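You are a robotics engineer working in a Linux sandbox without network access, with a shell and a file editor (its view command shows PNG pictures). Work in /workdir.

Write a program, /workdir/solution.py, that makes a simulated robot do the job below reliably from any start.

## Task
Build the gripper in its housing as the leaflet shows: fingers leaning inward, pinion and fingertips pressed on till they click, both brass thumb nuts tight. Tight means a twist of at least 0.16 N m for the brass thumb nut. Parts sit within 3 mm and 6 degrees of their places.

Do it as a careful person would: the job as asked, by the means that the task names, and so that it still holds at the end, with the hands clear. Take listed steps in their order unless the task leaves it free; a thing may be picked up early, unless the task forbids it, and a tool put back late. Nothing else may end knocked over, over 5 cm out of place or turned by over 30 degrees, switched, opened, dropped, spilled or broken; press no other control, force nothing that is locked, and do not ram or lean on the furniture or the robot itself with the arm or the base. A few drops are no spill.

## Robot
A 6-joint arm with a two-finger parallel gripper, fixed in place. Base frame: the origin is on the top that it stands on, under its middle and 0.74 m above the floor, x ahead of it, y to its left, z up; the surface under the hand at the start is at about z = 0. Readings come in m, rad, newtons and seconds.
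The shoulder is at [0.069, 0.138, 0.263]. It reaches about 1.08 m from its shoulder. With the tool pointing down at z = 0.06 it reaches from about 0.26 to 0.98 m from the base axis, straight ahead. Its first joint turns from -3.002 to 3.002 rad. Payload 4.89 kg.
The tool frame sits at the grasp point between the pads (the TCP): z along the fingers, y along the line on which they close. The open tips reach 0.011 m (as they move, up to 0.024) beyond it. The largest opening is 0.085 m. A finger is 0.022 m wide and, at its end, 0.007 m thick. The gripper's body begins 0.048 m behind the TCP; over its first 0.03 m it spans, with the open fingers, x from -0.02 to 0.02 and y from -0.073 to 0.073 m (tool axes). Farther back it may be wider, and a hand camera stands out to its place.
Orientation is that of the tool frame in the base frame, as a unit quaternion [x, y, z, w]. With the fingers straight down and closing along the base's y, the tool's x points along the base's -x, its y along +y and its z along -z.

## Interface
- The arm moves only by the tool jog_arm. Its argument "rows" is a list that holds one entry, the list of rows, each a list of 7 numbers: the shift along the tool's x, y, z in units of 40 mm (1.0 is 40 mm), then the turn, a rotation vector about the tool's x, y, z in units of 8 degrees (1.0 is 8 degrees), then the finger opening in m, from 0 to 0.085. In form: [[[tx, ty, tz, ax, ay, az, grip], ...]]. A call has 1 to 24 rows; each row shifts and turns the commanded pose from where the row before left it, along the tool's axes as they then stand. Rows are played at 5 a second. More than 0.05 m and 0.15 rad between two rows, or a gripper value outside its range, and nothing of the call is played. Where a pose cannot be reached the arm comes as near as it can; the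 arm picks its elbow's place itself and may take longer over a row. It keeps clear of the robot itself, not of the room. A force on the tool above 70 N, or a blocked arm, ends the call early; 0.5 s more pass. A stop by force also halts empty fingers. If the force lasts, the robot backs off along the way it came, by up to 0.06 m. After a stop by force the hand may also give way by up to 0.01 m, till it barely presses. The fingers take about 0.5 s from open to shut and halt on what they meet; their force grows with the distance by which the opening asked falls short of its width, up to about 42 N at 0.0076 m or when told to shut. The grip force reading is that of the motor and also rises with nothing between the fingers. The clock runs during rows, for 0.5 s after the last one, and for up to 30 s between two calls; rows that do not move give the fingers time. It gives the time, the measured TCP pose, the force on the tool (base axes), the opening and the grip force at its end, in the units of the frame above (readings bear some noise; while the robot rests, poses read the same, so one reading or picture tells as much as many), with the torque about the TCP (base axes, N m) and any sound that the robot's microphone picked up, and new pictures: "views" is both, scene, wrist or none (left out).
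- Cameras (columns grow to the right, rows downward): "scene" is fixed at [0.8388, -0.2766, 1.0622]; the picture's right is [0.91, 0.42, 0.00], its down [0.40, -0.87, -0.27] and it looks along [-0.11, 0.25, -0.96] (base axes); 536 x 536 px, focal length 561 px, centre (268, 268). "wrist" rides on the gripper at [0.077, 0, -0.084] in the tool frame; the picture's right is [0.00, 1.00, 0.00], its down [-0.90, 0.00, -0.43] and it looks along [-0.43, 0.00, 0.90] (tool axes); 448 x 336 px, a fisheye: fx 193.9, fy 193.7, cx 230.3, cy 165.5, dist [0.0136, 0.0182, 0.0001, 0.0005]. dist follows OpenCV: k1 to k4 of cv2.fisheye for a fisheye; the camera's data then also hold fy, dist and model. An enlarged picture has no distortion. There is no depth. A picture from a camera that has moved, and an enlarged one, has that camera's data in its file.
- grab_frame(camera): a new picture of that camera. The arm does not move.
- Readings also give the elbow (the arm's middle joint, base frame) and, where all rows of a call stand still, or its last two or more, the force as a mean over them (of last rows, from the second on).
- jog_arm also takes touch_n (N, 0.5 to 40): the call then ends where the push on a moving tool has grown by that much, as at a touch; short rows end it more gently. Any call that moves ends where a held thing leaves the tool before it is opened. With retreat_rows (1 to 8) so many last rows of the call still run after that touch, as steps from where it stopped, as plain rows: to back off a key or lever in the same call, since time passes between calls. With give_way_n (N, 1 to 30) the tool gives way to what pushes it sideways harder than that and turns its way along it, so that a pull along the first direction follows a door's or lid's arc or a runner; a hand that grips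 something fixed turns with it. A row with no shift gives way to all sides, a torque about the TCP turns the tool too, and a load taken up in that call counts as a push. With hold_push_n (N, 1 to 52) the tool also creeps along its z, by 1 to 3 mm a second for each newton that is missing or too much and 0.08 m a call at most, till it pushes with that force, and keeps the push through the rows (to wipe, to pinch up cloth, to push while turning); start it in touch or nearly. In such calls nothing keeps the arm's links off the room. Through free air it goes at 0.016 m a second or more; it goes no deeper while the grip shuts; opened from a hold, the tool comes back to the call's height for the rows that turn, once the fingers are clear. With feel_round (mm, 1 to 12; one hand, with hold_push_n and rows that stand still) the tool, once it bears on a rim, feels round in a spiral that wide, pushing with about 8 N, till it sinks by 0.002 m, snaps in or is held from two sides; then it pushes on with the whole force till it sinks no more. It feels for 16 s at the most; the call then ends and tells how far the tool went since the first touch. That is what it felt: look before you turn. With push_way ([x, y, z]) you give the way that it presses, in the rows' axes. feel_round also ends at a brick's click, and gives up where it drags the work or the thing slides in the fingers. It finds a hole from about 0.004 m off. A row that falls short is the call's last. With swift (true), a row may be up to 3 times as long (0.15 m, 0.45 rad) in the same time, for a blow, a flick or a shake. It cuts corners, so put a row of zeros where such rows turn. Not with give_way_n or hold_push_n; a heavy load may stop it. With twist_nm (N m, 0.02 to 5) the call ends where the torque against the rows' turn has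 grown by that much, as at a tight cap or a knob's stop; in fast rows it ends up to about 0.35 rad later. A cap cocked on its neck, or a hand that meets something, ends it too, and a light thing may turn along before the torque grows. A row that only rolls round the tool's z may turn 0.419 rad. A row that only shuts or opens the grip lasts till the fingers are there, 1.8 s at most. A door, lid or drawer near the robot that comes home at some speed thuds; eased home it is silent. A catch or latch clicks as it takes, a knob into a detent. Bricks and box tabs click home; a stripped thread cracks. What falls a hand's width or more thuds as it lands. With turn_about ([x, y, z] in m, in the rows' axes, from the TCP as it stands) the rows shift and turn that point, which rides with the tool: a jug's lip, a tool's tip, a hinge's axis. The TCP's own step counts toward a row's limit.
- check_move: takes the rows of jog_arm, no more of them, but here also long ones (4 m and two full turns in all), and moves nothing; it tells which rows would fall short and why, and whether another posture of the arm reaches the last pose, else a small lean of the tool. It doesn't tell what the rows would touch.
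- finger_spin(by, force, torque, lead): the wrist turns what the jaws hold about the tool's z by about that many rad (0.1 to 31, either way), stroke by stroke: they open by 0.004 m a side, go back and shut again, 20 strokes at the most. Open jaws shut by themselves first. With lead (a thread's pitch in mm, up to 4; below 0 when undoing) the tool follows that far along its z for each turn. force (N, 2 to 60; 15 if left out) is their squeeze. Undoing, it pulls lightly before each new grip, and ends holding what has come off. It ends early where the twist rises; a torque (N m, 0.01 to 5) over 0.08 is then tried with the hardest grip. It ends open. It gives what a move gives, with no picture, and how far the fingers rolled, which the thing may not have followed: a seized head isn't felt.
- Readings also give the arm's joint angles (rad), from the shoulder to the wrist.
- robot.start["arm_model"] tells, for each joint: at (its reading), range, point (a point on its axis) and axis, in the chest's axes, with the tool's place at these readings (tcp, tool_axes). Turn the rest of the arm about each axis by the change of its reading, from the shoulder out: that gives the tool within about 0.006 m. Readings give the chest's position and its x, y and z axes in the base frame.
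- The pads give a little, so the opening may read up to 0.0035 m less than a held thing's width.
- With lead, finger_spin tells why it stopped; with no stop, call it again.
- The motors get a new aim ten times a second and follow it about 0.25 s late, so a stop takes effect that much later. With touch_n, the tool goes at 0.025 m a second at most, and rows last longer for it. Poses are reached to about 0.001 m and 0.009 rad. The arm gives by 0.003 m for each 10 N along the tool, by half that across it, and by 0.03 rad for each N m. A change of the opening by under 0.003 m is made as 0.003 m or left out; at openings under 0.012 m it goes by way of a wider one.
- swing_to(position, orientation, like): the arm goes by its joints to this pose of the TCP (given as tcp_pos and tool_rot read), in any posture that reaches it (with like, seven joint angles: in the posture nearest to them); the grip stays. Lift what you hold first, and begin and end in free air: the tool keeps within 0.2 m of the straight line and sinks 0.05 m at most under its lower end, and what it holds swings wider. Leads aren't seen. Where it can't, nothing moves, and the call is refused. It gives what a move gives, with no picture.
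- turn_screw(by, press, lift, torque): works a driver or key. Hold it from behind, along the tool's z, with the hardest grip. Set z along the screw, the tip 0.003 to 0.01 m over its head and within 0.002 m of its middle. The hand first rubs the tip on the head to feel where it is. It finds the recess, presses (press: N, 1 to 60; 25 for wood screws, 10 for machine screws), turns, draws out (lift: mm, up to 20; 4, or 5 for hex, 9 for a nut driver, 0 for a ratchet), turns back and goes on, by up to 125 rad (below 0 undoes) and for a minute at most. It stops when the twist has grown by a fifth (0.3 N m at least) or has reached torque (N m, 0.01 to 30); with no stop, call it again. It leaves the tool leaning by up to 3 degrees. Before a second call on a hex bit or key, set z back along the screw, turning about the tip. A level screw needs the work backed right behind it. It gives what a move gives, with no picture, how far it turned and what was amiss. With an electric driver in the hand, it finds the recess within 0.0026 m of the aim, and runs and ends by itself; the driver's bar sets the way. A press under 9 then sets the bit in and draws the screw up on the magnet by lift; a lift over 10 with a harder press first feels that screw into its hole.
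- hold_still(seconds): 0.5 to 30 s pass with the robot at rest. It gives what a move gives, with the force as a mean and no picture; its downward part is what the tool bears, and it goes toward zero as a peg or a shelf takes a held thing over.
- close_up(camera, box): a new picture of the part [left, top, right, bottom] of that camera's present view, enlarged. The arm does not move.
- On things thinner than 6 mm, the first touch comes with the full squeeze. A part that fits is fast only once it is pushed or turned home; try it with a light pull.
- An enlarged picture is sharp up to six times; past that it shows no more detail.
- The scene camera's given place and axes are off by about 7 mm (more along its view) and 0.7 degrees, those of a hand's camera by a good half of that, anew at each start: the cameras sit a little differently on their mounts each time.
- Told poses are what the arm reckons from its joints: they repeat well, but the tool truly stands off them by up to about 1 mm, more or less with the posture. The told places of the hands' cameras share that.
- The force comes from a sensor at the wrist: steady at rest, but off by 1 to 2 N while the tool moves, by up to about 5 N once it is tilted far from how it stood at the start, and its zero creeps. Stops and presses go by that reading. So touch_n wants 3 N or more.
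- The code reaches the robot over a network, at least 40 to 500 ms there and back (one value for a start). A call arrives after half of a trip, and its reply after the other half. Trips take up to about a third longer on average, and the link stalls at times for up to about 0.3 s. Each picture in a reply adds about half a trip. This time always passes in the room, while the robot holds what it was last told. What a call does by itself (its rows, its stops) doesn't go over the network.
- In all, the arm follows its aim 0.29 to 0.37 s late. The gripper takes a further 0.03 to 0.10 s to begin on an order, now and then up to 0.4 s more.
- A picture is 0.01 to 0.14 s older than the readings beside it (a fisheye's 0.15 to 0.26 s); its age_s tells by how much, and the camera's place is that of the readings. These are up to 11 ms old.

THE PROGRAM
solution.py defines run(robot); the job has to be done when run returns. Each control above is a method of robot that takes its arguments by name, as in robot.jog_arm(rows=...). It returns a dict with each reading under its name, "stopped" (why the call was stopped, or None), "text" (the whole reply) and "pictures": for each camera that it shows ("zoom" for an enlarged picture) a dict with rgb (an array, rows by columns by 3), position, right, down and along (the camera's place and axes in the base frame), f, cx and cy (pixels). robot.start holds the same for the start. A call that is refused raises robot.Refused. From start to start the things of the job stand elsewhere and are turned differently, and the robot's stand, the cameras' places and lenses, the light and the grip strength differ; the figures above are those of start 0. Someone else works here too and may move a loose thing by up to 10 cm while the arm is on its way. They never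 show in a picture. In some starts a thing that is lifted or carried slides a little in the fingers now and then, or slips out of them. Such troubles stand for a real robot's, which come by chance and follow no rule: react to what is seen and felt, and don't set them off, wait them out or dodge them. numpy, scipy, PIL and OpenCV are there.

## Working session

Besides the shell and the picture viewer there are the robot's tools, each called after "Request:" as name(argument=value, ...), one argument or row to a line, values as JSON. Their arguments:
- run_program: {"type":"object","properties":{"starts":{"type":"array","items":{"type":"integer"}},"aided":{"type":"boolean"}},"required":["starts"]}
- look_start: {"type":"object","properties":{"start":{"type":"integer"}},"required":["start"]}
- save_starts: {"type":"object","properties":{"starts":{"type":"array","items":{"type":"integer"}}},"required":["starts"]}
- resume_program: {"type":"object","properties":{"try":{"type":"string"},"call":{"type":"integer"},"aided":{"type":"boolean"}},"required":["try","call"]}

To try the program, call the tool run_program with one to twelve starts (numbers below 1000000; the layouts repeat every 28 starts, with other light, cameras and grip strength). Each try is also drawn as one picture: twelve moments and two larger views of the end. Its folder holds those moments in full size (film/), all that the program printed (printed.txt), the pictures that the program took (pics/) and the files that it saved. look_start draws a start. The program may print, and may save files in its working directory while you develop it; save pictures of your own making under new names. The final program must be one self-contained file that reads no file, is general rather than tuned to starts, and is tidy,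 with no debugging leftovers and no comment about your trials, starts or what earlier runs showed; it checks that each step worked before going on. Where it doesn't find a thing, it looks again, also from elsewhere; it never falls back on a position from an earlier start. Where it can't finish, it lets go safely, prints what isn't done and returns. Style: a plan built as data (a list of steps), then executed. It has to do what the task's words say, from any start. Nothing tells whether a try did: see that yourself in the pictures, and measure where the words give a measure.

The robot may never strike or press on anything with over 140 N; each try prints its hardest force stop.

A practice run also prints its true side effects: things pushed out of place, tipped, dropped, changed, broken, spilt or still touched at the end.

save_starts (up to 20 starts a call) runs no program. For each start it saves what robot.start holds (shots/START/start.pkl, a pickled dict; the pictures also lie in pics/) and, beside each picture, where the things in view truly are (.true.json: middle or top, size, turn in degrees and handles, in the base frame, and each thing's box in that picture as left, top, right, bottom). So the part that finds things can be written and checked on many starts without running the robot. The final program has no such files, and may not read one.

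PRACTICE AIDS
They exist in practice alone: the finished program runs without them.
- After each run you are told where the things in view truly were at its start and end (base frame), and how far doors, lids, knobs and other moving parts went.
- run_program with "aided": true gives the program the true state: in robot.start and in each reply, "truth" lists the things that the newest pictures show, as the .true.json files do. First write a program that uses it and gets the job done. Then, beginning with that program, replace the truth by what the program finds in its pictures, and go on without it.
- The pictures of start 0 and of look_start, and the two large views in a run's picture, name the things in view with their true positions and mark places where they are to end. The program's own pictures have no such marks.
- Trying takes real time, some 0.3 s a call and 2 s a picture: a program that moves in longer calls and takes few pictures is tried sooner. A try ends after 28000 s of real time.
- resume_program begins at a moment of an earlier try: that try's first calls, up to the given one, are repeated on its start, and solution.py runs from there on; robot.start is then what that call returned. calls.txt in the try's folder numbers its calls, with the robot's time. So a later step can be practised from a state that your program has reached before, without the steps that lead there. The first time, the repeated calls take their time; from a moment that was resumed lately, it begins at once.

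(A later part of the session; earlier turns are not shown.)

```bash
cd /workdir; cat src/00_head.py src/10_shapes.py src/20_kinds.py
```

```text
"""Builds the rack-and-pinion gripper of the leaflet in its housing.

Every part is known as a shape. The shapes are fitted to the edges in the
pictures: on the table, in the fingers and once put in. The job is a list of
steps (PLAN); each step fetches a part, puts it in and checks the result.
Lengths are in metres, except in the shape tables, which are in millimetres.
"""
from contextlib import contextmanager, suppress
from copy import copy
from dataclasses import dataclass, replace
from functools import cached_property, lru_cache, partial
from itertools import batched, compress, groupby, islice, product

import cv2
import numpy as np
from numpy.lib.stride_tricks import sliding_window_view
from numpy.linalg import inv, norm
from scipy.spatial import ConvexHull, KDTree
from scipy.spatial.transform import Rotation

MM = 0.001
DEG = np.pi / 180
EX, EY, EZ = np.eye(3)


class Trouble(Exception):
    """Something did not go as it should."""


# ---------------------------------------------------------------- frames

def frame(shift=(0, 0, 0), turn=(0, 0, 0)):
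    """A pose as a 4 x 4 matrix, from a shift and a rotation vector."""
    pose = np.eye(4)
    pose[:3, :3] = cv2.Rodrigues(np.array(turn, float))[0]
    pose[:3, 3] = shift
    return pose


def axes_frame(x, y, z, origin):
    pose = np.eye(4)
    pose[:3] = np.column_stack([x, y, z, origin])
    return pose


def spin(angle):
    return frame(turn=(0, 0, angle))


def raised(pose, height):
    return frame((0, 0, height)) @ pose


def apply(pose, points):
    return np.asarray(points) @ pose[:3, :3].T + pose[:3, 3]


def turn_of(pose):
    return Rotation.from_matrix(pose[:3, :3]).as_rotvec()


def unit(vector):
    return vector / (norm(vector, axis=-1, keepdims=True) + 1e-12)


def cross(a, b):
    return np.array([a[1] * b[2] - a[2] * b[1], a[2] * b[0] - a[0] * b[2], a[0] * b[1] - a[1] * b[0]])


def swing(start, end):
    """The shortest rotation vector that takes one direction to another."""
    axis = cross(start, end)
    angle = np.arctan2(norm(axis), start @ end)
    return angle * (unit(axis) if norm(axis) > 1e-9 else EY)


def apart(a, b):
    """The distance and the angle between two poses."""
    return norm(a[:3, 3] - b[:3, 3]), norm(turn_of(inv(a) @ b))


def part_way(start, end, share):
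    step = inv(start) @ end
    return start @ frame(share * step[:3, 3], share * turn_of(step))


def nudged(pose, pivot, change):
    """The pose shifted by change[:3] and turned by change[3:] about the pivot."""
    return frame(pivot + change[:3], change[3:6]) @ frame(-pivot) @ pose


# ---------------------------------------------------------------- shapes

def rect(x0, x1, y0, y1, z):
    return [(x0, y0, z), (x1, y0, z), (x1, y1, z), (x0, y1, z)]


def box(x0, x1, y0, y1, z0, z1):
    return rect(x0, x1, y0, y1, z0) + rect(x0, x1, y0, y1, z1)


def ring(radius, z, y=0.0, sides=20):
    angles = np.arange(sides) * 2 * np.pi / sides
    return [(radius * np.cos(a), y + radius * np.sin(a), z) for a in angles]


def rod(radius, z0, z1, y=0.0, sides=20):
    return ring(radius, z0, y, sides) + ring(radius, z1, y, sides)


def rounded(corners, radius):
    """The solid that balls of this radius span when set at the corners."""
    ball = unit(np.array([p for p in product((-1, 0, 1), repeat=3) if any(p)], float))
    return (np.array(corners, float)[:, None] + radius * ball).reshape(-1, 3)


def loop(points, normal):
    """Lines round the points, drawn on a face with this normal."""
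    return [(a, b, normal) for a, b in zip(points, points[1:] + points[:1])]


def belt(x0, x1, y0, y1, z):
    """Lines round the four sides of a box."""
    sides = zip(loop(rect(x0, x1, y0, y1, z), None), (-EY, EX, EY, -EX))
    return [(a, b, normal) for (a, b, _), normal in sides]


class Solid:
    """A union of convex pieces, each given by its corners in millimetres."""

    def __init__(self, pieces):
        self.hulls = [ConvexHull(np.array(piece, float) * MM) for piece in pieces]
        planes = [np.unique(hull.equations.round(7), axis=0) for hull in self.hulls]
        self.planes = np.vstack(planes)
        self.first_plane = np.cumsum([0] + [len(p) for p in planes[:-1]])
        self.pieces = [hull.points[hull.vertices] for hull in self.hulls]
        self.corners = np.vstack(self.pieces)
        self.middle = (self.corners.min(0) + self.corners.max(0)) / 2
        self.radius = norm(self.corners - self.middle, axis=1).max()

    def distance(self, points):
        """How far the points lie outside (a lower bound); below zero inside."""
        heights = self.planes[:, :3] @ points.T + self.planes[:, 3:]
        return np.min([piece.max(0) for piece in np.split(heights, self.first_plane[1:])], axis=0)

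    def hides(self, eye, points, margin=-0.15 * MM):
        """Whether the solid, grown by the margin, lies between the eye and each point."""
        rays = points - eye
        hidden = norm(np.cross(unit(rays), self.middle - eye), axis=1) < self.radius + abs(margin)
        if hidden.any():
            rate = rays[hidden] @ self.planes[:, :3].T
            rate[abs(rate) < 1e-12] = 1e-12
            crossing = (margin - self.planes[:, :3] @ eye - self.planes[:, 3]) / rate
            enter = np.maximum.reduceat(np.where(rate < 0, crossing, 0), self.first_plane, axis=1)
            leave = np.minimum.reduceat(np.where(rate > 0, crossing, 1), self.first_plane, axis=1)
            hidden[hidden] = (np.maximum(enter, 0) < np.minimum(leave, 1)).any(1)
        return hidden


class Shape(Solid):
    """A solid with lines drawn on it.

    It keeps points along its edges, to be matched with pictures, and points
    on its skin, to read its colour and to keep the hand clear of it.
    """

    def __init__(self, pieces, lines=(), spacing=0.8):
        super().__init__(pieces)
        self.mass_centre = np.average([piece.mean(0) for piece in self.pieces], 0,
                                      [hull.volume for hull in self.hulls])
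        self._sample_edges(lines, spacing * MM)
        self._sample_skin(4 * spacing * MM)

    def _sample_edges(self, lines, spacing):
        edges = [(np.array(a) * MM, np.array(b) * MM, n, n) for a, b, n in lines]
        for hull in self.hulls:
            normals = hull.equations[:, :3]
            for (face, corner), other in np.ndenumerate(hull.neighbors):
                if face < other and normals[face] @ normals[other] < 0.9999:
                    ends = hull.points[np.delete(hull.simplices[face], corner)]
                    edges.append((*ends, normals[face], normals[other]))
        samples = []
        for a, b, left, right in edges:
            count = round(norm(b - a) / spacing)
            samples += [(a + (b - a) * (i + 0.5) / count, unit(b - a), left, right)
                        for i in range(count)]
        points, along, left, right = np.array(samples, float).transpose(1, 0, 2)
        bend = (left * right).sum(1)
        drawn = bend > 0.9999
        outer = np.ones(len(points), bool)
        for own, other in ((left, right), (right, left)):
            onto_face = unit(own * bend[:, None] - other)
            outer &= self.distance(points + 0.1 * MM * (own + onto_face)) > 0
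        keep = outer | drawn
        self.points, self.along = points[keep], along[keep]
        self.left, self.right = left[keep], right[keep]
        self.sharp = (drawn | (bend < 0.65))[keep]

    def _sample_skin(self, spacing):
        random = np.random.default_rng(0)
        points, normals = [], []
        for hull in self.hulls:
            faces = hull.points[hull.simplices]
            areas = norm(np.cross(faces[:, 1] - faces[:, 0], faces[:, 2] - faces[:, 0]), axis=1)
            chosen = random.choice(len(faces), int(hull.area / spacing ** 2) + 1, p=areas / areas.sum())
            weights = random.dirichlet(np.ones(3), len(chosen))
            points.append(np.einsum("nk,nkd->nd", weights, faces[chosen]))
            normals.append(hull.equations[chosen, :3])
        points, normals = np.vstack(points), np.vstack(normals)
        outer = self.distance(points + 0.1 * MM * normals) > 0
        self.skin, self.skin_normals = points[outer], normals[outer]
        outline = np.vstack([self.corners, self.points])
        _, distinct = np.unique(np.round(outline / spacing), axis=0, return_index=True)
        self.cloud = np.vstack([self.skin, outline[distinct]])

    def edges_seen(self, eye, most=2000):
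        """The indices of the edge points that show from this eye (in the shape's frame)."""
        rays = unit(eye - self.points)
        left, right = (rays * self.left).sum(1), (rays * self.right).sum(1)
        end_on = abs((rays * self.along).sum(1)) > 0.88
        facing = np.flatnonzero(((left * right < 0) | (self.sharp & (np.maximum(left, right) > 0.15))) & ~end_on)
        facing = facing[::len(facing) // most + 1]
        return facing[~self.hides(eye, self.points[facing])]

    def skin_seen(self, eye):
        facing = self.skin[(unit(eye - self.skin) * self.skin_normals).sum(1) > 0.2]
        return facing[~self.hides(eye, facing)]


def pads_shape():
    """The robot's own two pads when wide open, in the tool frame; each has a dark layer on its inner side."""
    outline = [(7 + 4 * np.cos(a), 7 + 4 * np.sin(a)) for a in np.linspace(0, np.pi / 2, 5)] + [(11, -26.6)]
    pieces = [[(i * x, s * y, z) for x, z in outline for i in (1, -1) for y in (42.75, 49.25)] for s in (1, -1)]
    return Shape(pieces, [((11, y, -26.6), (11, y, 7), EX) for y in (44.05, -44.05)], spacing=0.5)


def housing_shape():
    """Origin on the table under the pinion's axis; the servo's pocket lies toward +x."""
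    pieces = [box(-46.1, -10.4, -10.3, 10.3, 27.3, 46.7), box(30.4, 46.1, -10.3, 10.3, 27.3, 46.7),
              box(-10.4, 30.4, -10.3, 10.3, 27.3, 32.2), rod(45.3, 0, 6, sides=36)]
    for s in (1, -1):
        pieces += [box(-75.9, 75.9, s * 31.8, s * 34.9, 27.3, 80.1),
                   box(-75.9, 75.9, s * 16.6, s * 31.8, 27.3, 70.3),
                   box(s * 46.1, s * 75.9, -16.6, 16.6, 27.3, 70.3),
                   box(-46.1, 46.1, s * 10.3, s * 16.6, 27.3, 46.7),
                   box(-13.8, 13.8, s * 34.9, s * 56.8, 63.1, 80.1),
                   rod(3, 80.1, 90.6, s * 46, 12) + ring(2.1, 92.6, s * 46, 12)]
    return Shape(pieces, spacing=1.2)


def servo_shape():
    outline = (-9.9, 29.9, -9.8, 9.8)
    pieces = [box(*outline, 0, 35.7), rod(3, 37.9, 42.6) + ring(2.25, 44)]
    return Shape(pieces, belt(*outline, 10) + belt(*outline, 26.4))


def pinion_shape():
    """Eighteen teeth, with a gap on the x axis and so a tooth on the y axis."""
    flank = ((15.1, 1.75), (18.1, 1.3), (19.85, 0.53))
    tooth = [(x, s * y, z) for x, y in flank for s in (1, -1) for z in (0, 9)]
    teeth = [apply(spin((10 + 20 * i) * DEG), tooth) for i in range(18)]
    return Shape([rod(15.6, 0, 9, sides=36)] + teeth, loop(ring(3.3, 9), EZ) + loop(ring(3.3, 0), -EZ))


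def rack_shape():
    """Origin under the post; the toothed bar runs along +x."""
    pieces = [box(-8, 75, -30.9, -20.5, 0, 8.1), box(-8, 8, -20.5, 10, 0, 8.1),
              box(-6, 6, -5, 5, 8.1, 30.1) + rect(-4.9, 4.9, -3.9, 3.9, 32.2)]
    flank = ((2.27, -20.5), (0.72, -16.2))
    for x in 12.15 + 2 * np.pi * np.arange(10):
        pieces.append([(x + s * half, y, z) for half, y in flank for s in (1, -1) for z in (0, 8.1)])
    return Shape(pieces)


def cover_shape():
    corner = [(15.8 + 10.1 * np.cos(a), 46.8 + 10.1 * np.sin(a)) for a in np.linspace(0, np.pi / 2, 5)]
    plate = [(i * x, j * y, z) for x, y in corner for i in (1, -1) for j in (1, -1) for z in (0, 5)]
    holes = [line for y in (46, -46) for z, normal in ((5, EZ), (0, -EZ))
             for line in loop(ring(3.75, z, y), normal)]
    return Shape([plate, box(-12.7, 12.7, -7.8, 7.8, 5, 17.1)], holes)


def nut_shape():
    bore = loop(ring(3.3, 13.1), EZ) + loop(ring(3.3, 0), -EZ)
    return Shape([rod(10.85, 4, 13.1, sides=32), ring(8, 0, sides=32) + ring(10, 4, sides=32)],
                 bore + loop(ring(10, 4), -EZ))


def finger_shape():
    """Origin at the mouth of the socket; the finger leans toward +x."""
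    foot, knee = (rect(-9.15, 9.15, -8.35, 8.35, z) for z in (1.2, 26))
    head = rect(2.7, 17.1, -8.35, 8.35, 55) + [(17.1, -8.35, 44.5), (17.1, 8.35, 44.5)]
    pieces = [rounded(foot + knee, 1.2), rounded(knee + head, 1.2),
              box(6.1, 14.1, -5, 5, 56.2, 63.2) + rect(7.1, 13.1, -4, 4, 64.1)]
    return Shape(pieces, loop(rect(-6.4, 6.4, -5.4, 5.4, 0), -EZ))


def tip_shape():
    """Origin at the mouth of the socket; both x faces are ribbed."""
    ribs = [((s * 8.25, -6.5, z), (s * 8.25, 6.5, z), s * EX) for s in (1, -1) for z in (12.5, 16, 19.5)]
    pieces = [box(-7.7, 7.7, -9.2, 9.2, 0, 8.8), rounded(box(-6.6, 6.6, -7.9, 7.9, 10.5, 21.3), 1.6)]
    return Shape(pieces, loop(rect(-4.6, 4.6, -5.5, 5.5, 0), -EZ) + ribs)


def leaflet_shape():
    """Origin at the middle of its lower edge; it leans back toward +y, with a ruled frame on its face."""
    up = unit(np.array([0, 134, 265.0]))
    rules = [((-201, v), (201, v)) for v in (7, 93.5, 180, 266)]
    rules += [((u, 7 if u % 201 == 0 else 93.5), (u, 266)) for u in (-201, -100.5, 0, 100.5, 201)]
    lines = [(*(u * EX + v * up for u, v in rule), np.cross(EX, up)) for rule in rules]
    return Shape([rect(-210, 210, 0, 1, 0) + rect(-210, 210, 134, 135, 265)], lines, spacing=3)


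@dataclass(eq=False)
class Kind:
    """A kind of part: its shape and colour, and where it can be gripped."""

    name: str
    shape: Shape
    colour: str
    grips: list = ()        # for putting it in: (centre in mm, closing axis, width in mm)
    spare_grips: list = ()  # more of them, only for moving it to a better place
    fold: int = 1           # it looks the same this many times in a turn about its z
    usual: int = 1          # it comes in one of its first so many rests
    two_faced: bool = False  # upside down it looks the same, but does not fit
    brass_top: float = 0    # the height in mm above which it is of brass, if it is

    def __post_init__(self):
        self.twins = [spin(2 * np.pi * i / self.fold) for i in range(self.fold)]
        self.hull = ConvexHull(self.shape.corners)
        self.outmost = self.hull.points[self.hull.vertices]
        self.rests = [self.on_table(frame())]   # the poses in which it can lie on the table, upright first
        for down in np.unique(self.hull.equations[:, :3].round(4), axis=0):
            rest = self.on_table(frame(turn=swing(unit(down), -EZ)))
            if self.is_steady(rest) and not any(self.lies_like(rest, other) for other in self.rests):
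                self.rests.append(rest)

    @cached_property
    def leanings(self):
        """Poses about the part's middle with every side up, some 18 degrees apart; its rests come first."""
        poses = [frame(turn=turn_of(rest)) for rest in self.rests]
        for i in range(500):
            height = 1 - (i + 0.5) / 250
            pose = frame(turn=np.arccos(height) * EY) @ spin(2.39996 * i)
            if not any(self.lies_like(pose, other, 16 * DEG) for other in poses):
                poses.append(pose)
        return [pose @ frame(-self.shape.middle) for pose in poses]

    def on_table(self, pose):
        """The part turned as in the pose, touching the table, with its middle over the origin."""
        return frame(-np.r_[apply(pose, self.shape.middle)[:2], apply(pose, self.outmost)[:, 2].min()]) @ pose

    def is_steady(self, pose):
        corners, weight = apply(pose, self.outmost) / MM, apply(pose, self.shape.mass_centre) / MM
        base = cv2.convexHull(corners[corners[:, 2] < 0.15, :2].astype(np.float32))
        return cv2.pointPolygonTest(base, weight[:2].tolist(), True) > 0.06 * weight[2]

    def lies_like(self, pose, other, within=10 * DEG):
        return (pose @ self.twins)[:, 2, :3].dot(other[2, :3]).max() > np.cos(within)

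    @lru_cache(maxsize=None)
    def tips_into(self, up):
        """For a part let go with this direction of its own up: the rest that it surely takes, and its new up."""
        ups = (np.array(self.rests)[:, None] @ self.twins)[..., 2, :3]
        rest, twin = np.unravel_index((ups @ up).argmax(), ups.shape[:2])
        way = unit(np.linspace(ups[rest, twin], up + 0.15 * unit(up - ups[rest, twin]), 6))
        heights = (way @ (self.shape.mass_centre - self.outmost).T).max(1)
        return (rest, ups[rest, twin]) if np.diff(heights).min() > -0.05 * MM else None


@dataclass(eq=False)
class Thing:
    kind: Kind
    pose: np.ndarray
    support: float = 1.0

    @property
    def body(self):
        return self.kind.shape, self.pose

    @property
    def middle(self):
        return apply(self.pose, self.kind.shape.middle)

    @property
    def upright(self):
        return self.kind.lies_like(self.pose, self.kind.rests[0], 2 * DEG)

    def suppose_facing(self, way):
        """Where the looks do not tell, take the part's upper face to point this way."""
        if self.kind.two_faced and self.pose[:3, 2] @ way < 0:
            self.pose = self.pose @ frame(2 * self.kind.shape.middle, np.pi * EX)


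def by_corners(centre, length, width, axes=(EX, EY)):
    """The two grips across the corners of a block of this length and width along two axes."""
    return [(centre, unit(axes[1] + side * axes[0]), (length + width) / np.sqrt(2)) for side in (1, -1)]


HOUSING = Kind("housing", housing_shape(), "dark")
LEAFLET = Kind("leaflet", leaflet_shape(), "grey")
SERVO = Kind("servo", servo_shape(), "dark", [((10, 0, 31), EX, 40)],
             [((10, 0, 27), EY, 20), ((10, 0, 18), EY, 20), ((10, 0, 18), EX, 40), *by_corners((10, 0, 27), 40, 20)],
             brass_top=38)
PINION = Kind("pinion", pinion_shape(), "yellow", [((0, 0, 4.5), EX, 39.2)],
              [((x, 0, 4.5), EZ, 9) for x in (10, -10)], 18, two_faced=True)
RACK = Kind("rack", rack_shape(), "grey", [((0, 0, 19), EX, 12), ((0, 0, 19), EY, 10)],
            [((45, -23.5, 4), EY, 14.7), ((0, 2, 4), EX, 16), ((0, -10.5, 4), EY, 41), ((45, -25, 4), EZ, 8.1),
             *by_corners((0, 0, 19), 12, 10)])
COVER = Kind("cover plate", cover_shape(), "grey", [((0, 0, 11), EY, 15.6), ((0, 0, 11), EX, 25)],
             [*by_corners((0, 0, 11), 25, 15.6), *(((0, y, 2.4), EX, 51.6) for y in (0, 35, -35))], 2)
NUT = Kind("thumb nut", nut_shape(), "brass", [((0, 0, 10), EX, 21.7)],
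           [((0, 0, 7.5), EX, 21.7), ((0, 0, 6.5), EZ, 13.1)], 32)
FINGER = Kind("finger", finger_shape(), "orange", [((7, 0, 44), EY, 19.2)],
              [((2, 0, 28), EY, 19.2), *(((0, y, 14), EX, 20.4) for y in (0, 4, -4)), ((8, 0, 32), EZ, 64),
               ((10, 0, 59.5), EX, 8), ((10, 0, 59.5), EY, 10), *by_corners((10, 0, 59.5), 8, 10)])
TIP = Kind("fingertip", tip_shape(), "teal", [((0, 0, 14), EY, 19), ((0, 0, 14), EX, 16.4)],
           [((0, 0, 11.5), EZ, 23), *by_corners((0, 0, 11.5), 22, 18, (EZ, EY)),
            *by_corners((0, 0, 11.5), 22, 15, (EZ, EX)), *by_corners((0, 0, 14), 15.4, 18)], 2, usual=2)
ROLLER = Kind("roller of the next kit", Shape([rod(6.5, 0, 16)], loop(ring(3.3, 16), EZ)), "brass", fold=20)

# The bench, in the housing's frame: the wall behind it, and the room of the next kit and its leaflet.
WALL = 0.37
NEXT_KIT = Shape([box(405, 600, -180, 150, 0, 22)], spacing=4)
NEXT_LEAFLET = Shape([rect(390, 850, 150, 151, 0) + rect(390, 850, 284, 285, 265)], spacing=4)

# The robot's own stand, in the base frame.
STAND = Shape([box(-110, 175, -230, 130, 0, 105), np.add(rod(65, 100, 340), (60, 0, 0))], spacing=5)
```

```bash
cd /workdir; cat src/40_body.py src/50_arm.py src/60_room.py; cat /tmp/t8_0.txt
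```

```text
# ---------------------------------------------------------------- the robot's body

SHOULDER = np.array([0.06, 0, 0.263])
UPPER_ARM, FOREARM, SIDESTEP, WRIST_LINK, HAND_LENGTH = 0.425, 0.392, 0.134, 0.1, 0.242
UPPER_ARM_SIDESTEP = 0.158
MOTOR_CAP = 0.035       # each link of the wrist reaches so far back past its joint, and its radius more
LINK_RADII = np.linspace([0.06, 0.06, 0.06, 0.05, 0.05, 0.05], [0.06, 0.06, 0.05, 0.05, 0.05, 0.045], 7).ravel()
ROLL_LIMIT = 3.0
HEADING_LIMIT = 1.88    # farther round, the arm meets the mast on its stand
BEND_LIMIT = 2.55       # with the wrist bent farther, the hand meets the forearm
WIDEST = 0.085


def finger_reach(opening):
    """How far beyond the TCP the fingers end; they swing forward as they close."""
    return (np.sqrt(57 ** 2 - (opening / MM / 2 - 6) ** 2) - 32.8) * MM


@lru_cache
def hand_solid(opening_mm, camera=True):
    """Pads, their backings, knuckles, links, body and camera, in the tool frame."""
    end = finger_reach(opening_mm * MM) / MM
    pieces = [box(-38, 38, -38, 38, -180, -86), box(-20, 20, -38, 38, -86, -50), box(-57, -32, -15, 15, -125, -86)]
    if camera:
        pieces.append(box(38, 99, -15, 15, -125, -86))
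    for s in (1, -1):
        face, back, knuckle = (s * (opening_mm / 2 + y) for y in (0, 6.5, 33))
        pieces += [box(-11, 11, face, back, end - 37.5, end - 2.5) + rect(-8.5, 8.5, face, back, end),
                   box(-7.5, 7.5, back, back + s * 6.5, end - 39, end - 14)
                   + rect(-7.5, 7.5, back, back + s * 4, end - 6),
                   box(-14, 14, face, knuckle, end - 60, end - 38) + rect(-14, 14, s * 20, s * 71, -70),
                   rect(-19.5, 19.5, face, face + s * 13, end - 40) + rect(-19.5, 19.5, 0, s * 25, -60),
                   box(-14, 14, 0, s * 71, -93, -66)]
    return Solid(pieces)


def wrist_axes(position, along):
    """For a TCP and the tool's z: the axes of the elbow and of the middle wrist joint."""
    x, y, _ = position - HAND_LENGTH * along - SHOULDER
    heading = np.arctan2(y, x) - np.arcsin(min(1.0, SIDESTEP / np.hypot(x, y)))
    elbow_axis = np.array([-np.sin(heading), np.cos(heading), 0])
    return elbow_axis, unit(cross(along, elbow_axis))


def rolled(position, along, roll):
    """The tool's pose with its last joint at this angle."""
    _, outward = wrist_axes(position, along)
    return axes_frame(-outward, cross(outward, along), along, position) @ spin(roll)


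def roll_of(tool):
    _, outward = wrist_axes(tool[:3, 3], tool[:3, 2])
    return np.arctan2(outward @ tool[:3, 1], -outward @ tool[:3, 0])


def tilt_of(pose):
    """The angle between a pose's z and the vertical, whichever way it points."""
    return np.arccos(min(1.0, abs(pose[2, 2])))


def arm_points(tool, strained=False):
    """The centres of balls (LINK_RADII) that fill the arm's links, or None where it cannot hold the tool so.

    Unless it may be strained, the arm keeps a little of its reach and of its last joint's range to spare.
    """
    elbow_axis, outward = wrist_axes(tool[:3, 3], tool[:3, 2])
    wrist = tool[:3, 3] - HAND_LENGTH * tool[:3, 2]
    bend = wrist - WRIST_LINK * outward
    span = bend - SIDESTEP * elbow_axis - SHOULDER
    length = norm(span)
    spare = 1 * MM if strained else 6 * MM
    if not 0.195 + spare < length < UPPER_ARM + FOREARM - spare or abs(roll_of(tool)) > ROLL_LIMIT - 10 * spare:
        return None
    if elbow_axis[1] < np.cos(HEADING_LIMIT) or tool[:3, 2] @ elbow_axis < np.cos(BEND_LIMIT):
        return None
    ahead = (UPPER_ARM ** 2 - FOREARM ** 2 + length ** 2) / (2 * length)
    elbow = SHOULDER + (ahead * span + np.sqrt(UPPER_ARM ** 2 - ahead ** 2) * cross(span, elbow_axis)) / length
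    aside, forearm_end = UPPER_ARM_SIDESTEP * elbow_axis, SHOULDER + span
    links = [(SHOULDER + aside, elbow + aside), (elbow + aside, elbow), (elbow, forearm_end),
             (forearm_end - MOTOR_CAP * elbow_axis, bend), (bend - MOTOR_CAP * outward, wrist),
             (wrist - MOTOR_CAP * tool[:3, 2], wrist + 0.06 * tool[:3, 2])]
    return np.linspace(*zip(*links), 7).reshape(-1, 3)


def line(start, end, step=0.035, turn=0.13):
    """Poses on the straight way between two, with the last joint kept within its range."""
    rolls, lean = (roll_of(start), roll_of(end)), swing(start[:3, 2], end[:3, 2])
    distance, angle = apart(start, end)
    if abs(rolls[1] - rolls[0]) > 1:
        angle = max(angle, abs(rolls[1] - rolls[0]))
    for count in range(int(max(distance / step, angle / turn)) + 1, 200, 2):
        poses = [rolled(start[:3, 3] + share * (end - start)[:3, 3],
                        frame(turn=share * lean)[:3, :3] @ start[:3, 2],
                        rolls[0] + share * (rolls[1] - rolls[0]))
                 for share in np.linspace(0, 1, count + 1)]
        if all(apart(a, b)[1] < 0.145 for a, b in zip(poses, poses[1:])):
            break
    return poses[1:]


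# ---------------------------------------------------------------- the arm and its cameras

class Arm:
    """Moves the tool, works the fingers and takes pictures.

    `aim` is the pose that the arm was told, `tool` the pose that it has.
    """

    def __init__(self, robot):
        self.robot = robot
        self.lens = robot.start["pictures"]["wrist"]
        self.opening = min(WIDEST, robot.start["finger_gap"])
        self.note(robot.start)
        self.aim = self.tool
        self.told_mount = inv(self.tool) @ camera_pose(self.lens)
        self.mount_error = np.eye(4)
        self.pictures = 1
        self.clicked = False

    @property
    def mount(self):
        return self.told_mount @ self.mount_error

    def note(self, reply):
        self.tool = frame(reply["tcp_pos"], Rotation.from_quat(reply["tool_rot"]).as_rotvec())
        self.gap = reply["finger_gap"]

    def call(self, control, **arguments):
        try:
            reply = getattr(self.robot, control)(**arguments)
        except self.robot.Refused as refusal:
            raise Trouble(f"{control} was refused: {refusal}") from None
        self.note(reply)
        self.clicked |= any(sound in str(reply.get("heard")) for sound in ("snap", "click"))
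        return reply

    def follow(self, poses, rest=0, **guards):
        """Aim at the poses in turn and rest for some rows; tells why it stopped early or short, if it did."""
        aims = [self.aim, *poses, *rest * (poses[-1:] or [self.aim])]
        for first in range(0, len(aims) - 1, 24):
            leg = aims[first:first + 25]
            steps = [inv(a) @ b for a, b in zip(leg, leg[1:])]
            rows = [np.r_[step[:3, 3] / 0.04, turn_of(step) / (8 * DEG), self.opening].tolist() for step in steps]
            stopped = self.call("jog_arm", rows=[rows], **guards)["stopped"]
            distance, angle = apart(leg[-1], self.tool)
            if poses and (distance > 8 * MM or angle > 4 * DEG):
                stopped = stopped or "it fell short"
            self.aim = self.tool if stopped or distance > 2.5 * MM or angle > 1.2 * DEG else leg[-1]
            if stopped:
                return stopped
        return None

    def move(self, *tools, rest=0, step=0.035, **guards):
        """Go straight through some poses nearby, allowing for how far the tool stands off its aim."""
        aims = [self.aim, *(tool @ inv(self.tool) @ self.aim for tool in tools)]
        return self.follow([pose for a, b in zip(aims, aims[1:]) for pose in line(a, b, step)], rest, **guards)

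    def rise(self, height, **options):
        return self.move(raised(self.tool, height), **options)

    def come_round(self):
        """If the arm stands turned far to one side, turn it back to where ways can be planned."""
        elbow_axis, _ = wrist_axes(self.tool[:3, 3], self.tool[:3, 2])
        heading = np.arctan2(-elbow_axis[0], elbow_axis[1])
        back = np.clip(heading, 0.1 - HEADING_LIMIT, HEADING_LIMIT - 0.1) - heading
        if back:
            self.move(frame(SHOULDER, back * EZ) @ frame(-SHOULDER) @ self.tool, rest=2, touch_n=12)

    def set_fingers(self, opening):
        self.opening = float(np.clip(opening, 0, WIDEST))
        self.follow([], rest=3)

    def scene_view(self):
        picture = self.robot.grab_frame(camera="scene")["pictures"]["scene"]
        return View(picture["rgb"], camera_pose(picture), picture["f"], (picture["cx"], picture["cy"]))

    def wrist_view(self, point, radius):
        """An enlarged picture of the ball round a point, from where the hand stands."""
        lens, size = self.lens, np.array(self.lens["rgb"].shape[1::-1])
        local = apply(inv(self.tool @ self.mount), point)
        off_axis = np.arctan2(norm(local[:2]), local[2])
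        bent = off_axis * np.polyval([*lens["dist"][::-1], 1], off_axis ** 2)
        half = np.clip(lens["f"] * np.arctan(radius / norm(local)), size[0] / 12, size[1] / 2.4)
        centre = np.clip((lens["cx"], lens["cy"]) + lens["f"] * bent * unit(local[:2]), half, size - half)
        window = np.r_[centre - half, centre + half].round().astype(int).tolist()
        picture = self.robot.close_up(camera="wrist", box=window)["pictures"]["zoom"]
        self.steady_by(camera_pose(picture))
        return View(picture["rgb"], self.tool @ self.mount, picture["f"], (picture["cx"], picture["cy"]),
                    [(hand_solid(round(self.gap / MM), camera=False), self.tool)])

    def steady_by(self, camera):
        """The camera's told place is steadier than the tool's, so take the tool's from it."""
        self.pictures += 1
        self.told_mount = part_way(self.told_mount, inv(self.tool) @ camera, 1 / self.pictures)
        self.tool = camera @ inv(self.told_mount)


# ---------------------------------------------------------------- keeping clear

HOVER = 0.05        # the hand waits this high over a part
CRUISE = 0.075      # on long ways it passes over the tallest part, wherever that may be
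DOUBT = 0.06        # the hand's outline is less sure by this much for each metre behind the TCP


def lowest_of(solid, poses, doubt=0.0):
    """The height of a solid's lowest point in one pose or several, less the doubt for each metre behind its origin."""
    heights = poses[..., 2, :3] @ solid.corners.T - doubt * np.maximum(-solid.corners[:, 2], 0)
    return heights.min(-1) + poses[..., 2, 3]


class Room:
    """The bench and the bodies (shape, pose) on it, for telling where the arm may go.

    Barred are the tool's poses that it could not get to, although they seemed free.
    """

    def __init__(self, housing, bodies, barred=()):
        self.housing, self.table, self.barred = housing, housing[2, 3], barred
        self.margin = 0.0
        self.backward = unit(housing[:3, 1] * (1, 1, 0))
        # A robot that stands close to the wall may come as near to it as its own shoulder must.
        self.wall = max(self.backward @ housing[:3, 3] + WALL,
                        self.backward @ SHOULDER + UPPER_ARM_SIDESTEP + LINK_RADII[0] + MM)
        self.bodies = [*bodies, (NEXT_KIT, housing), (STAND, np.eye(4))]
        self.points = np.vstack([apply(pose, shape.cloud) for shape, pose in self.bodies])
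        self.owners = np.repeat(range(len(self.bodies)), [len(shape.cloud) for shape, _ in self.bodies])
        self.tree = KDTree(self.points)

    def with_margin(self, margin):
        """The same room, in which the hand wants so much more space, and more still when it leans."""
        room = copy(self)
        room.margin = margin
        return room

    def bars(self, tool):
        return any(distance < 8 * MM and angle < 8 * DEG for distance, angle in map(partial(apart, tool), self.barred))

    def gap_to(self, solid, pose, doubt=0.0):
        """The free space round a solid, up to 3 cm, less the doubt for each metre behind its origin."""
        near = self.tree.query_ball_point(apply(pose, solid.middle), solid.radius + 0.03)
        local = apply(inv(pose), self.points[near])
        local = local[((local > solid.corners.min(0) - 0.04) & (local < solid.corners.max(0) + 0.04)).all(1)]
        gap = np.min(solid.distance(local) - doubt * np.maximum(-local[:, 2], 0), initial=0.03)
        if 0 < gap < 0.012:
            corners = apply(pose, solid.corners)
            distances, nearest = self.tree.query(corners, distance_upper_bound=0.012)
            for owner in np.unique(self.owners[nearest[distances < 0.012]]):
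                shape, place = self.bodies[owner]
                gap = min(gap, shape.distance(apply(inv(place), corners)).min())
        return gap

    def height_of(self, solid, pose, doubt=0.0):
        return lowest_of(solid, pose, doubt) - self.table

    def wall_gap(self, tool):
        links = arm_points(tool, strained=True)
        if links is None:
            return -1.0
        hand = apply(tool, hand_solid(round(WIDEST / MM)).corners)
        return self.wall - max((links @ self.backward + LINK_RADII).max(), (hand @ self.backward).max() + 0.01)

    def clearance(self, tool, opening, load=None, least_wall_gap=0.0, strained=False):
        """The least free space round the arm, the hand and its load; below zero where it cannot go."""
        links, hand = arm_points(tool, strained), hand_solid(round(opening / MM))
        if links is None or self.wall_gap(tool) < least_wall_gap:
            return -1.0
        links_free = np.minimum(self.tree.query(links, distance_upper_bound=0.1)[0], links[:, 2] - self.table)
        gaps = [(links_free - LINK_RADII).min() - 0.01, self.height_of(hand, tool, DOUBT),
                self.gap_to(hand, tool, DOUBT) - self.margin * (1 + 2 * tilt_of(tool))]
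        if load:
            gaps += [gap(load.kind.shape, tool @ load.pose) for gap in (self.gap_to, self.height_of)]
        return min(gaps)

    def clear_down_to(self, tool, openings):
        """The least free space round the hand as it comes straight down to this pose."""
        least = np.inf
        for height, opening in product((0, HOVER, HOVER / 2), openings):
            least = min(least, self.clearance(raised(tool, height), opening))
            if least < 0:
                break
        return least

    def way_up(self, tool, opening, load):
        """The poses by which to lift a load; one that lies under the housing's edge is first drawn out."""
        shape, poses = load.kind.shape, [raised(tool, 4 * MM)]
        outward = frame(5 * MM * unit((tool - self.housing)[:3, 3] * (1, 1, 0)))

        def is_overhung(pose):
            points = apply(inv(self.housing) @ pose @ load.pose, shape.cloud)
            return any(HOUSING.shape.distance(points + up * EZ).min() < 7 * MM for up in np.arange(0.02, 0.09, 0.01))

        on_table = self.height_of(shape, tool @ load.pose) < 3 * MM
        while on_table and is_overhung(poses[-1]) and self.clearance(outward @ poses[-1], opening, load) > MM:
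            poses.append(outward @ poses[-1])
        return [poses[0], poses[-1], raised(poses[-1], HOVER)] if poses[1:] else [raised(tool, HOVER)]

    def plain_route(self, start, goal, opening, load):
        """The lowest clear way up, across and down, as poses; None where there is none."""
        free = partial(self.clearance, opening=opening, load=load, strained=True,
                       least_wall_gap=np.clip(self.wall_gap(start), -0.03, -3 * MM))

        def clear(poses, needed):
            return all(free(pose) >= needed for pose in poses)

        least = np.clip(min(free(start), free(goal)) - MM, -5 * MM, 15 * MM)
        lowest = max(start[2, 3], goal[2, 3])
        if apart(start, goal)[0] > 0.08:
            hanging = apply(start @ load.pose, load.kind.shape.corners)[:, 2].min() if load else start[2, 3] - 0.025
            lowest = max(lowest, self.table + CRUISE + start[2, 3] - hanging)
        for across, height in product(sorted({15 * MM, least})[::-1], np.arange(lowest, max(lowest, 0.4) + 0.01, 0.02)):
            corners = [start, *(within_reach(raised(end, height - end[2, 3])) for end in (start, goal)), goal]
            legs = [line(a, b) if max(apart(a, b)) > 1e-4 else [] for a, b in zip(corners, corners[1:])]
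            if clear(legs[1], across) and clear(legs[0] + legs[2], min(least, 5 * MM)):
                return [pose for leg in legs for pose in leg + leg[-1:]]
        return None

    def route(self, start, goal, opening, load=None):
        """A clear way, if need be by first stretching the arm out ahead."""
        poses = self.plain_route(start, goal, opening, load)
        if poses is not None:
            return poses
        elbow_axis, _ = wrist_axes(start[:3, 3], start[:3, 2])
        ahead = 0.5 * cross(elbow_axis, EZ) + SIDESTEP * elbow_axis + 0.08 * EZ
        for turn in sorted(np.arange(-40, 41, 2) * DEG, key=abs):
            via = rolled(SHOULDER + apply(spin(turn), ahead), -EZ, roll_of(start))
            first = self.plain_route(start, via, opening, load)
            second = first and self.plain_route(via, goal, opening, load)
            if second:
                return first + second
        return None


def within_reach(tool):
    """The pose, drawn in toward the shoulder as far as the arm needs."""
    inward = unit((SHOULDER - tool[:3, 3]) * (1, 1, 0))
    nearer = (frame(shift * inward) @ tool for shift in np.arange(0, 0.2, 0.01))
    return next((pose for pose in nearer if arm_points(pose) is not None), tool)
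```

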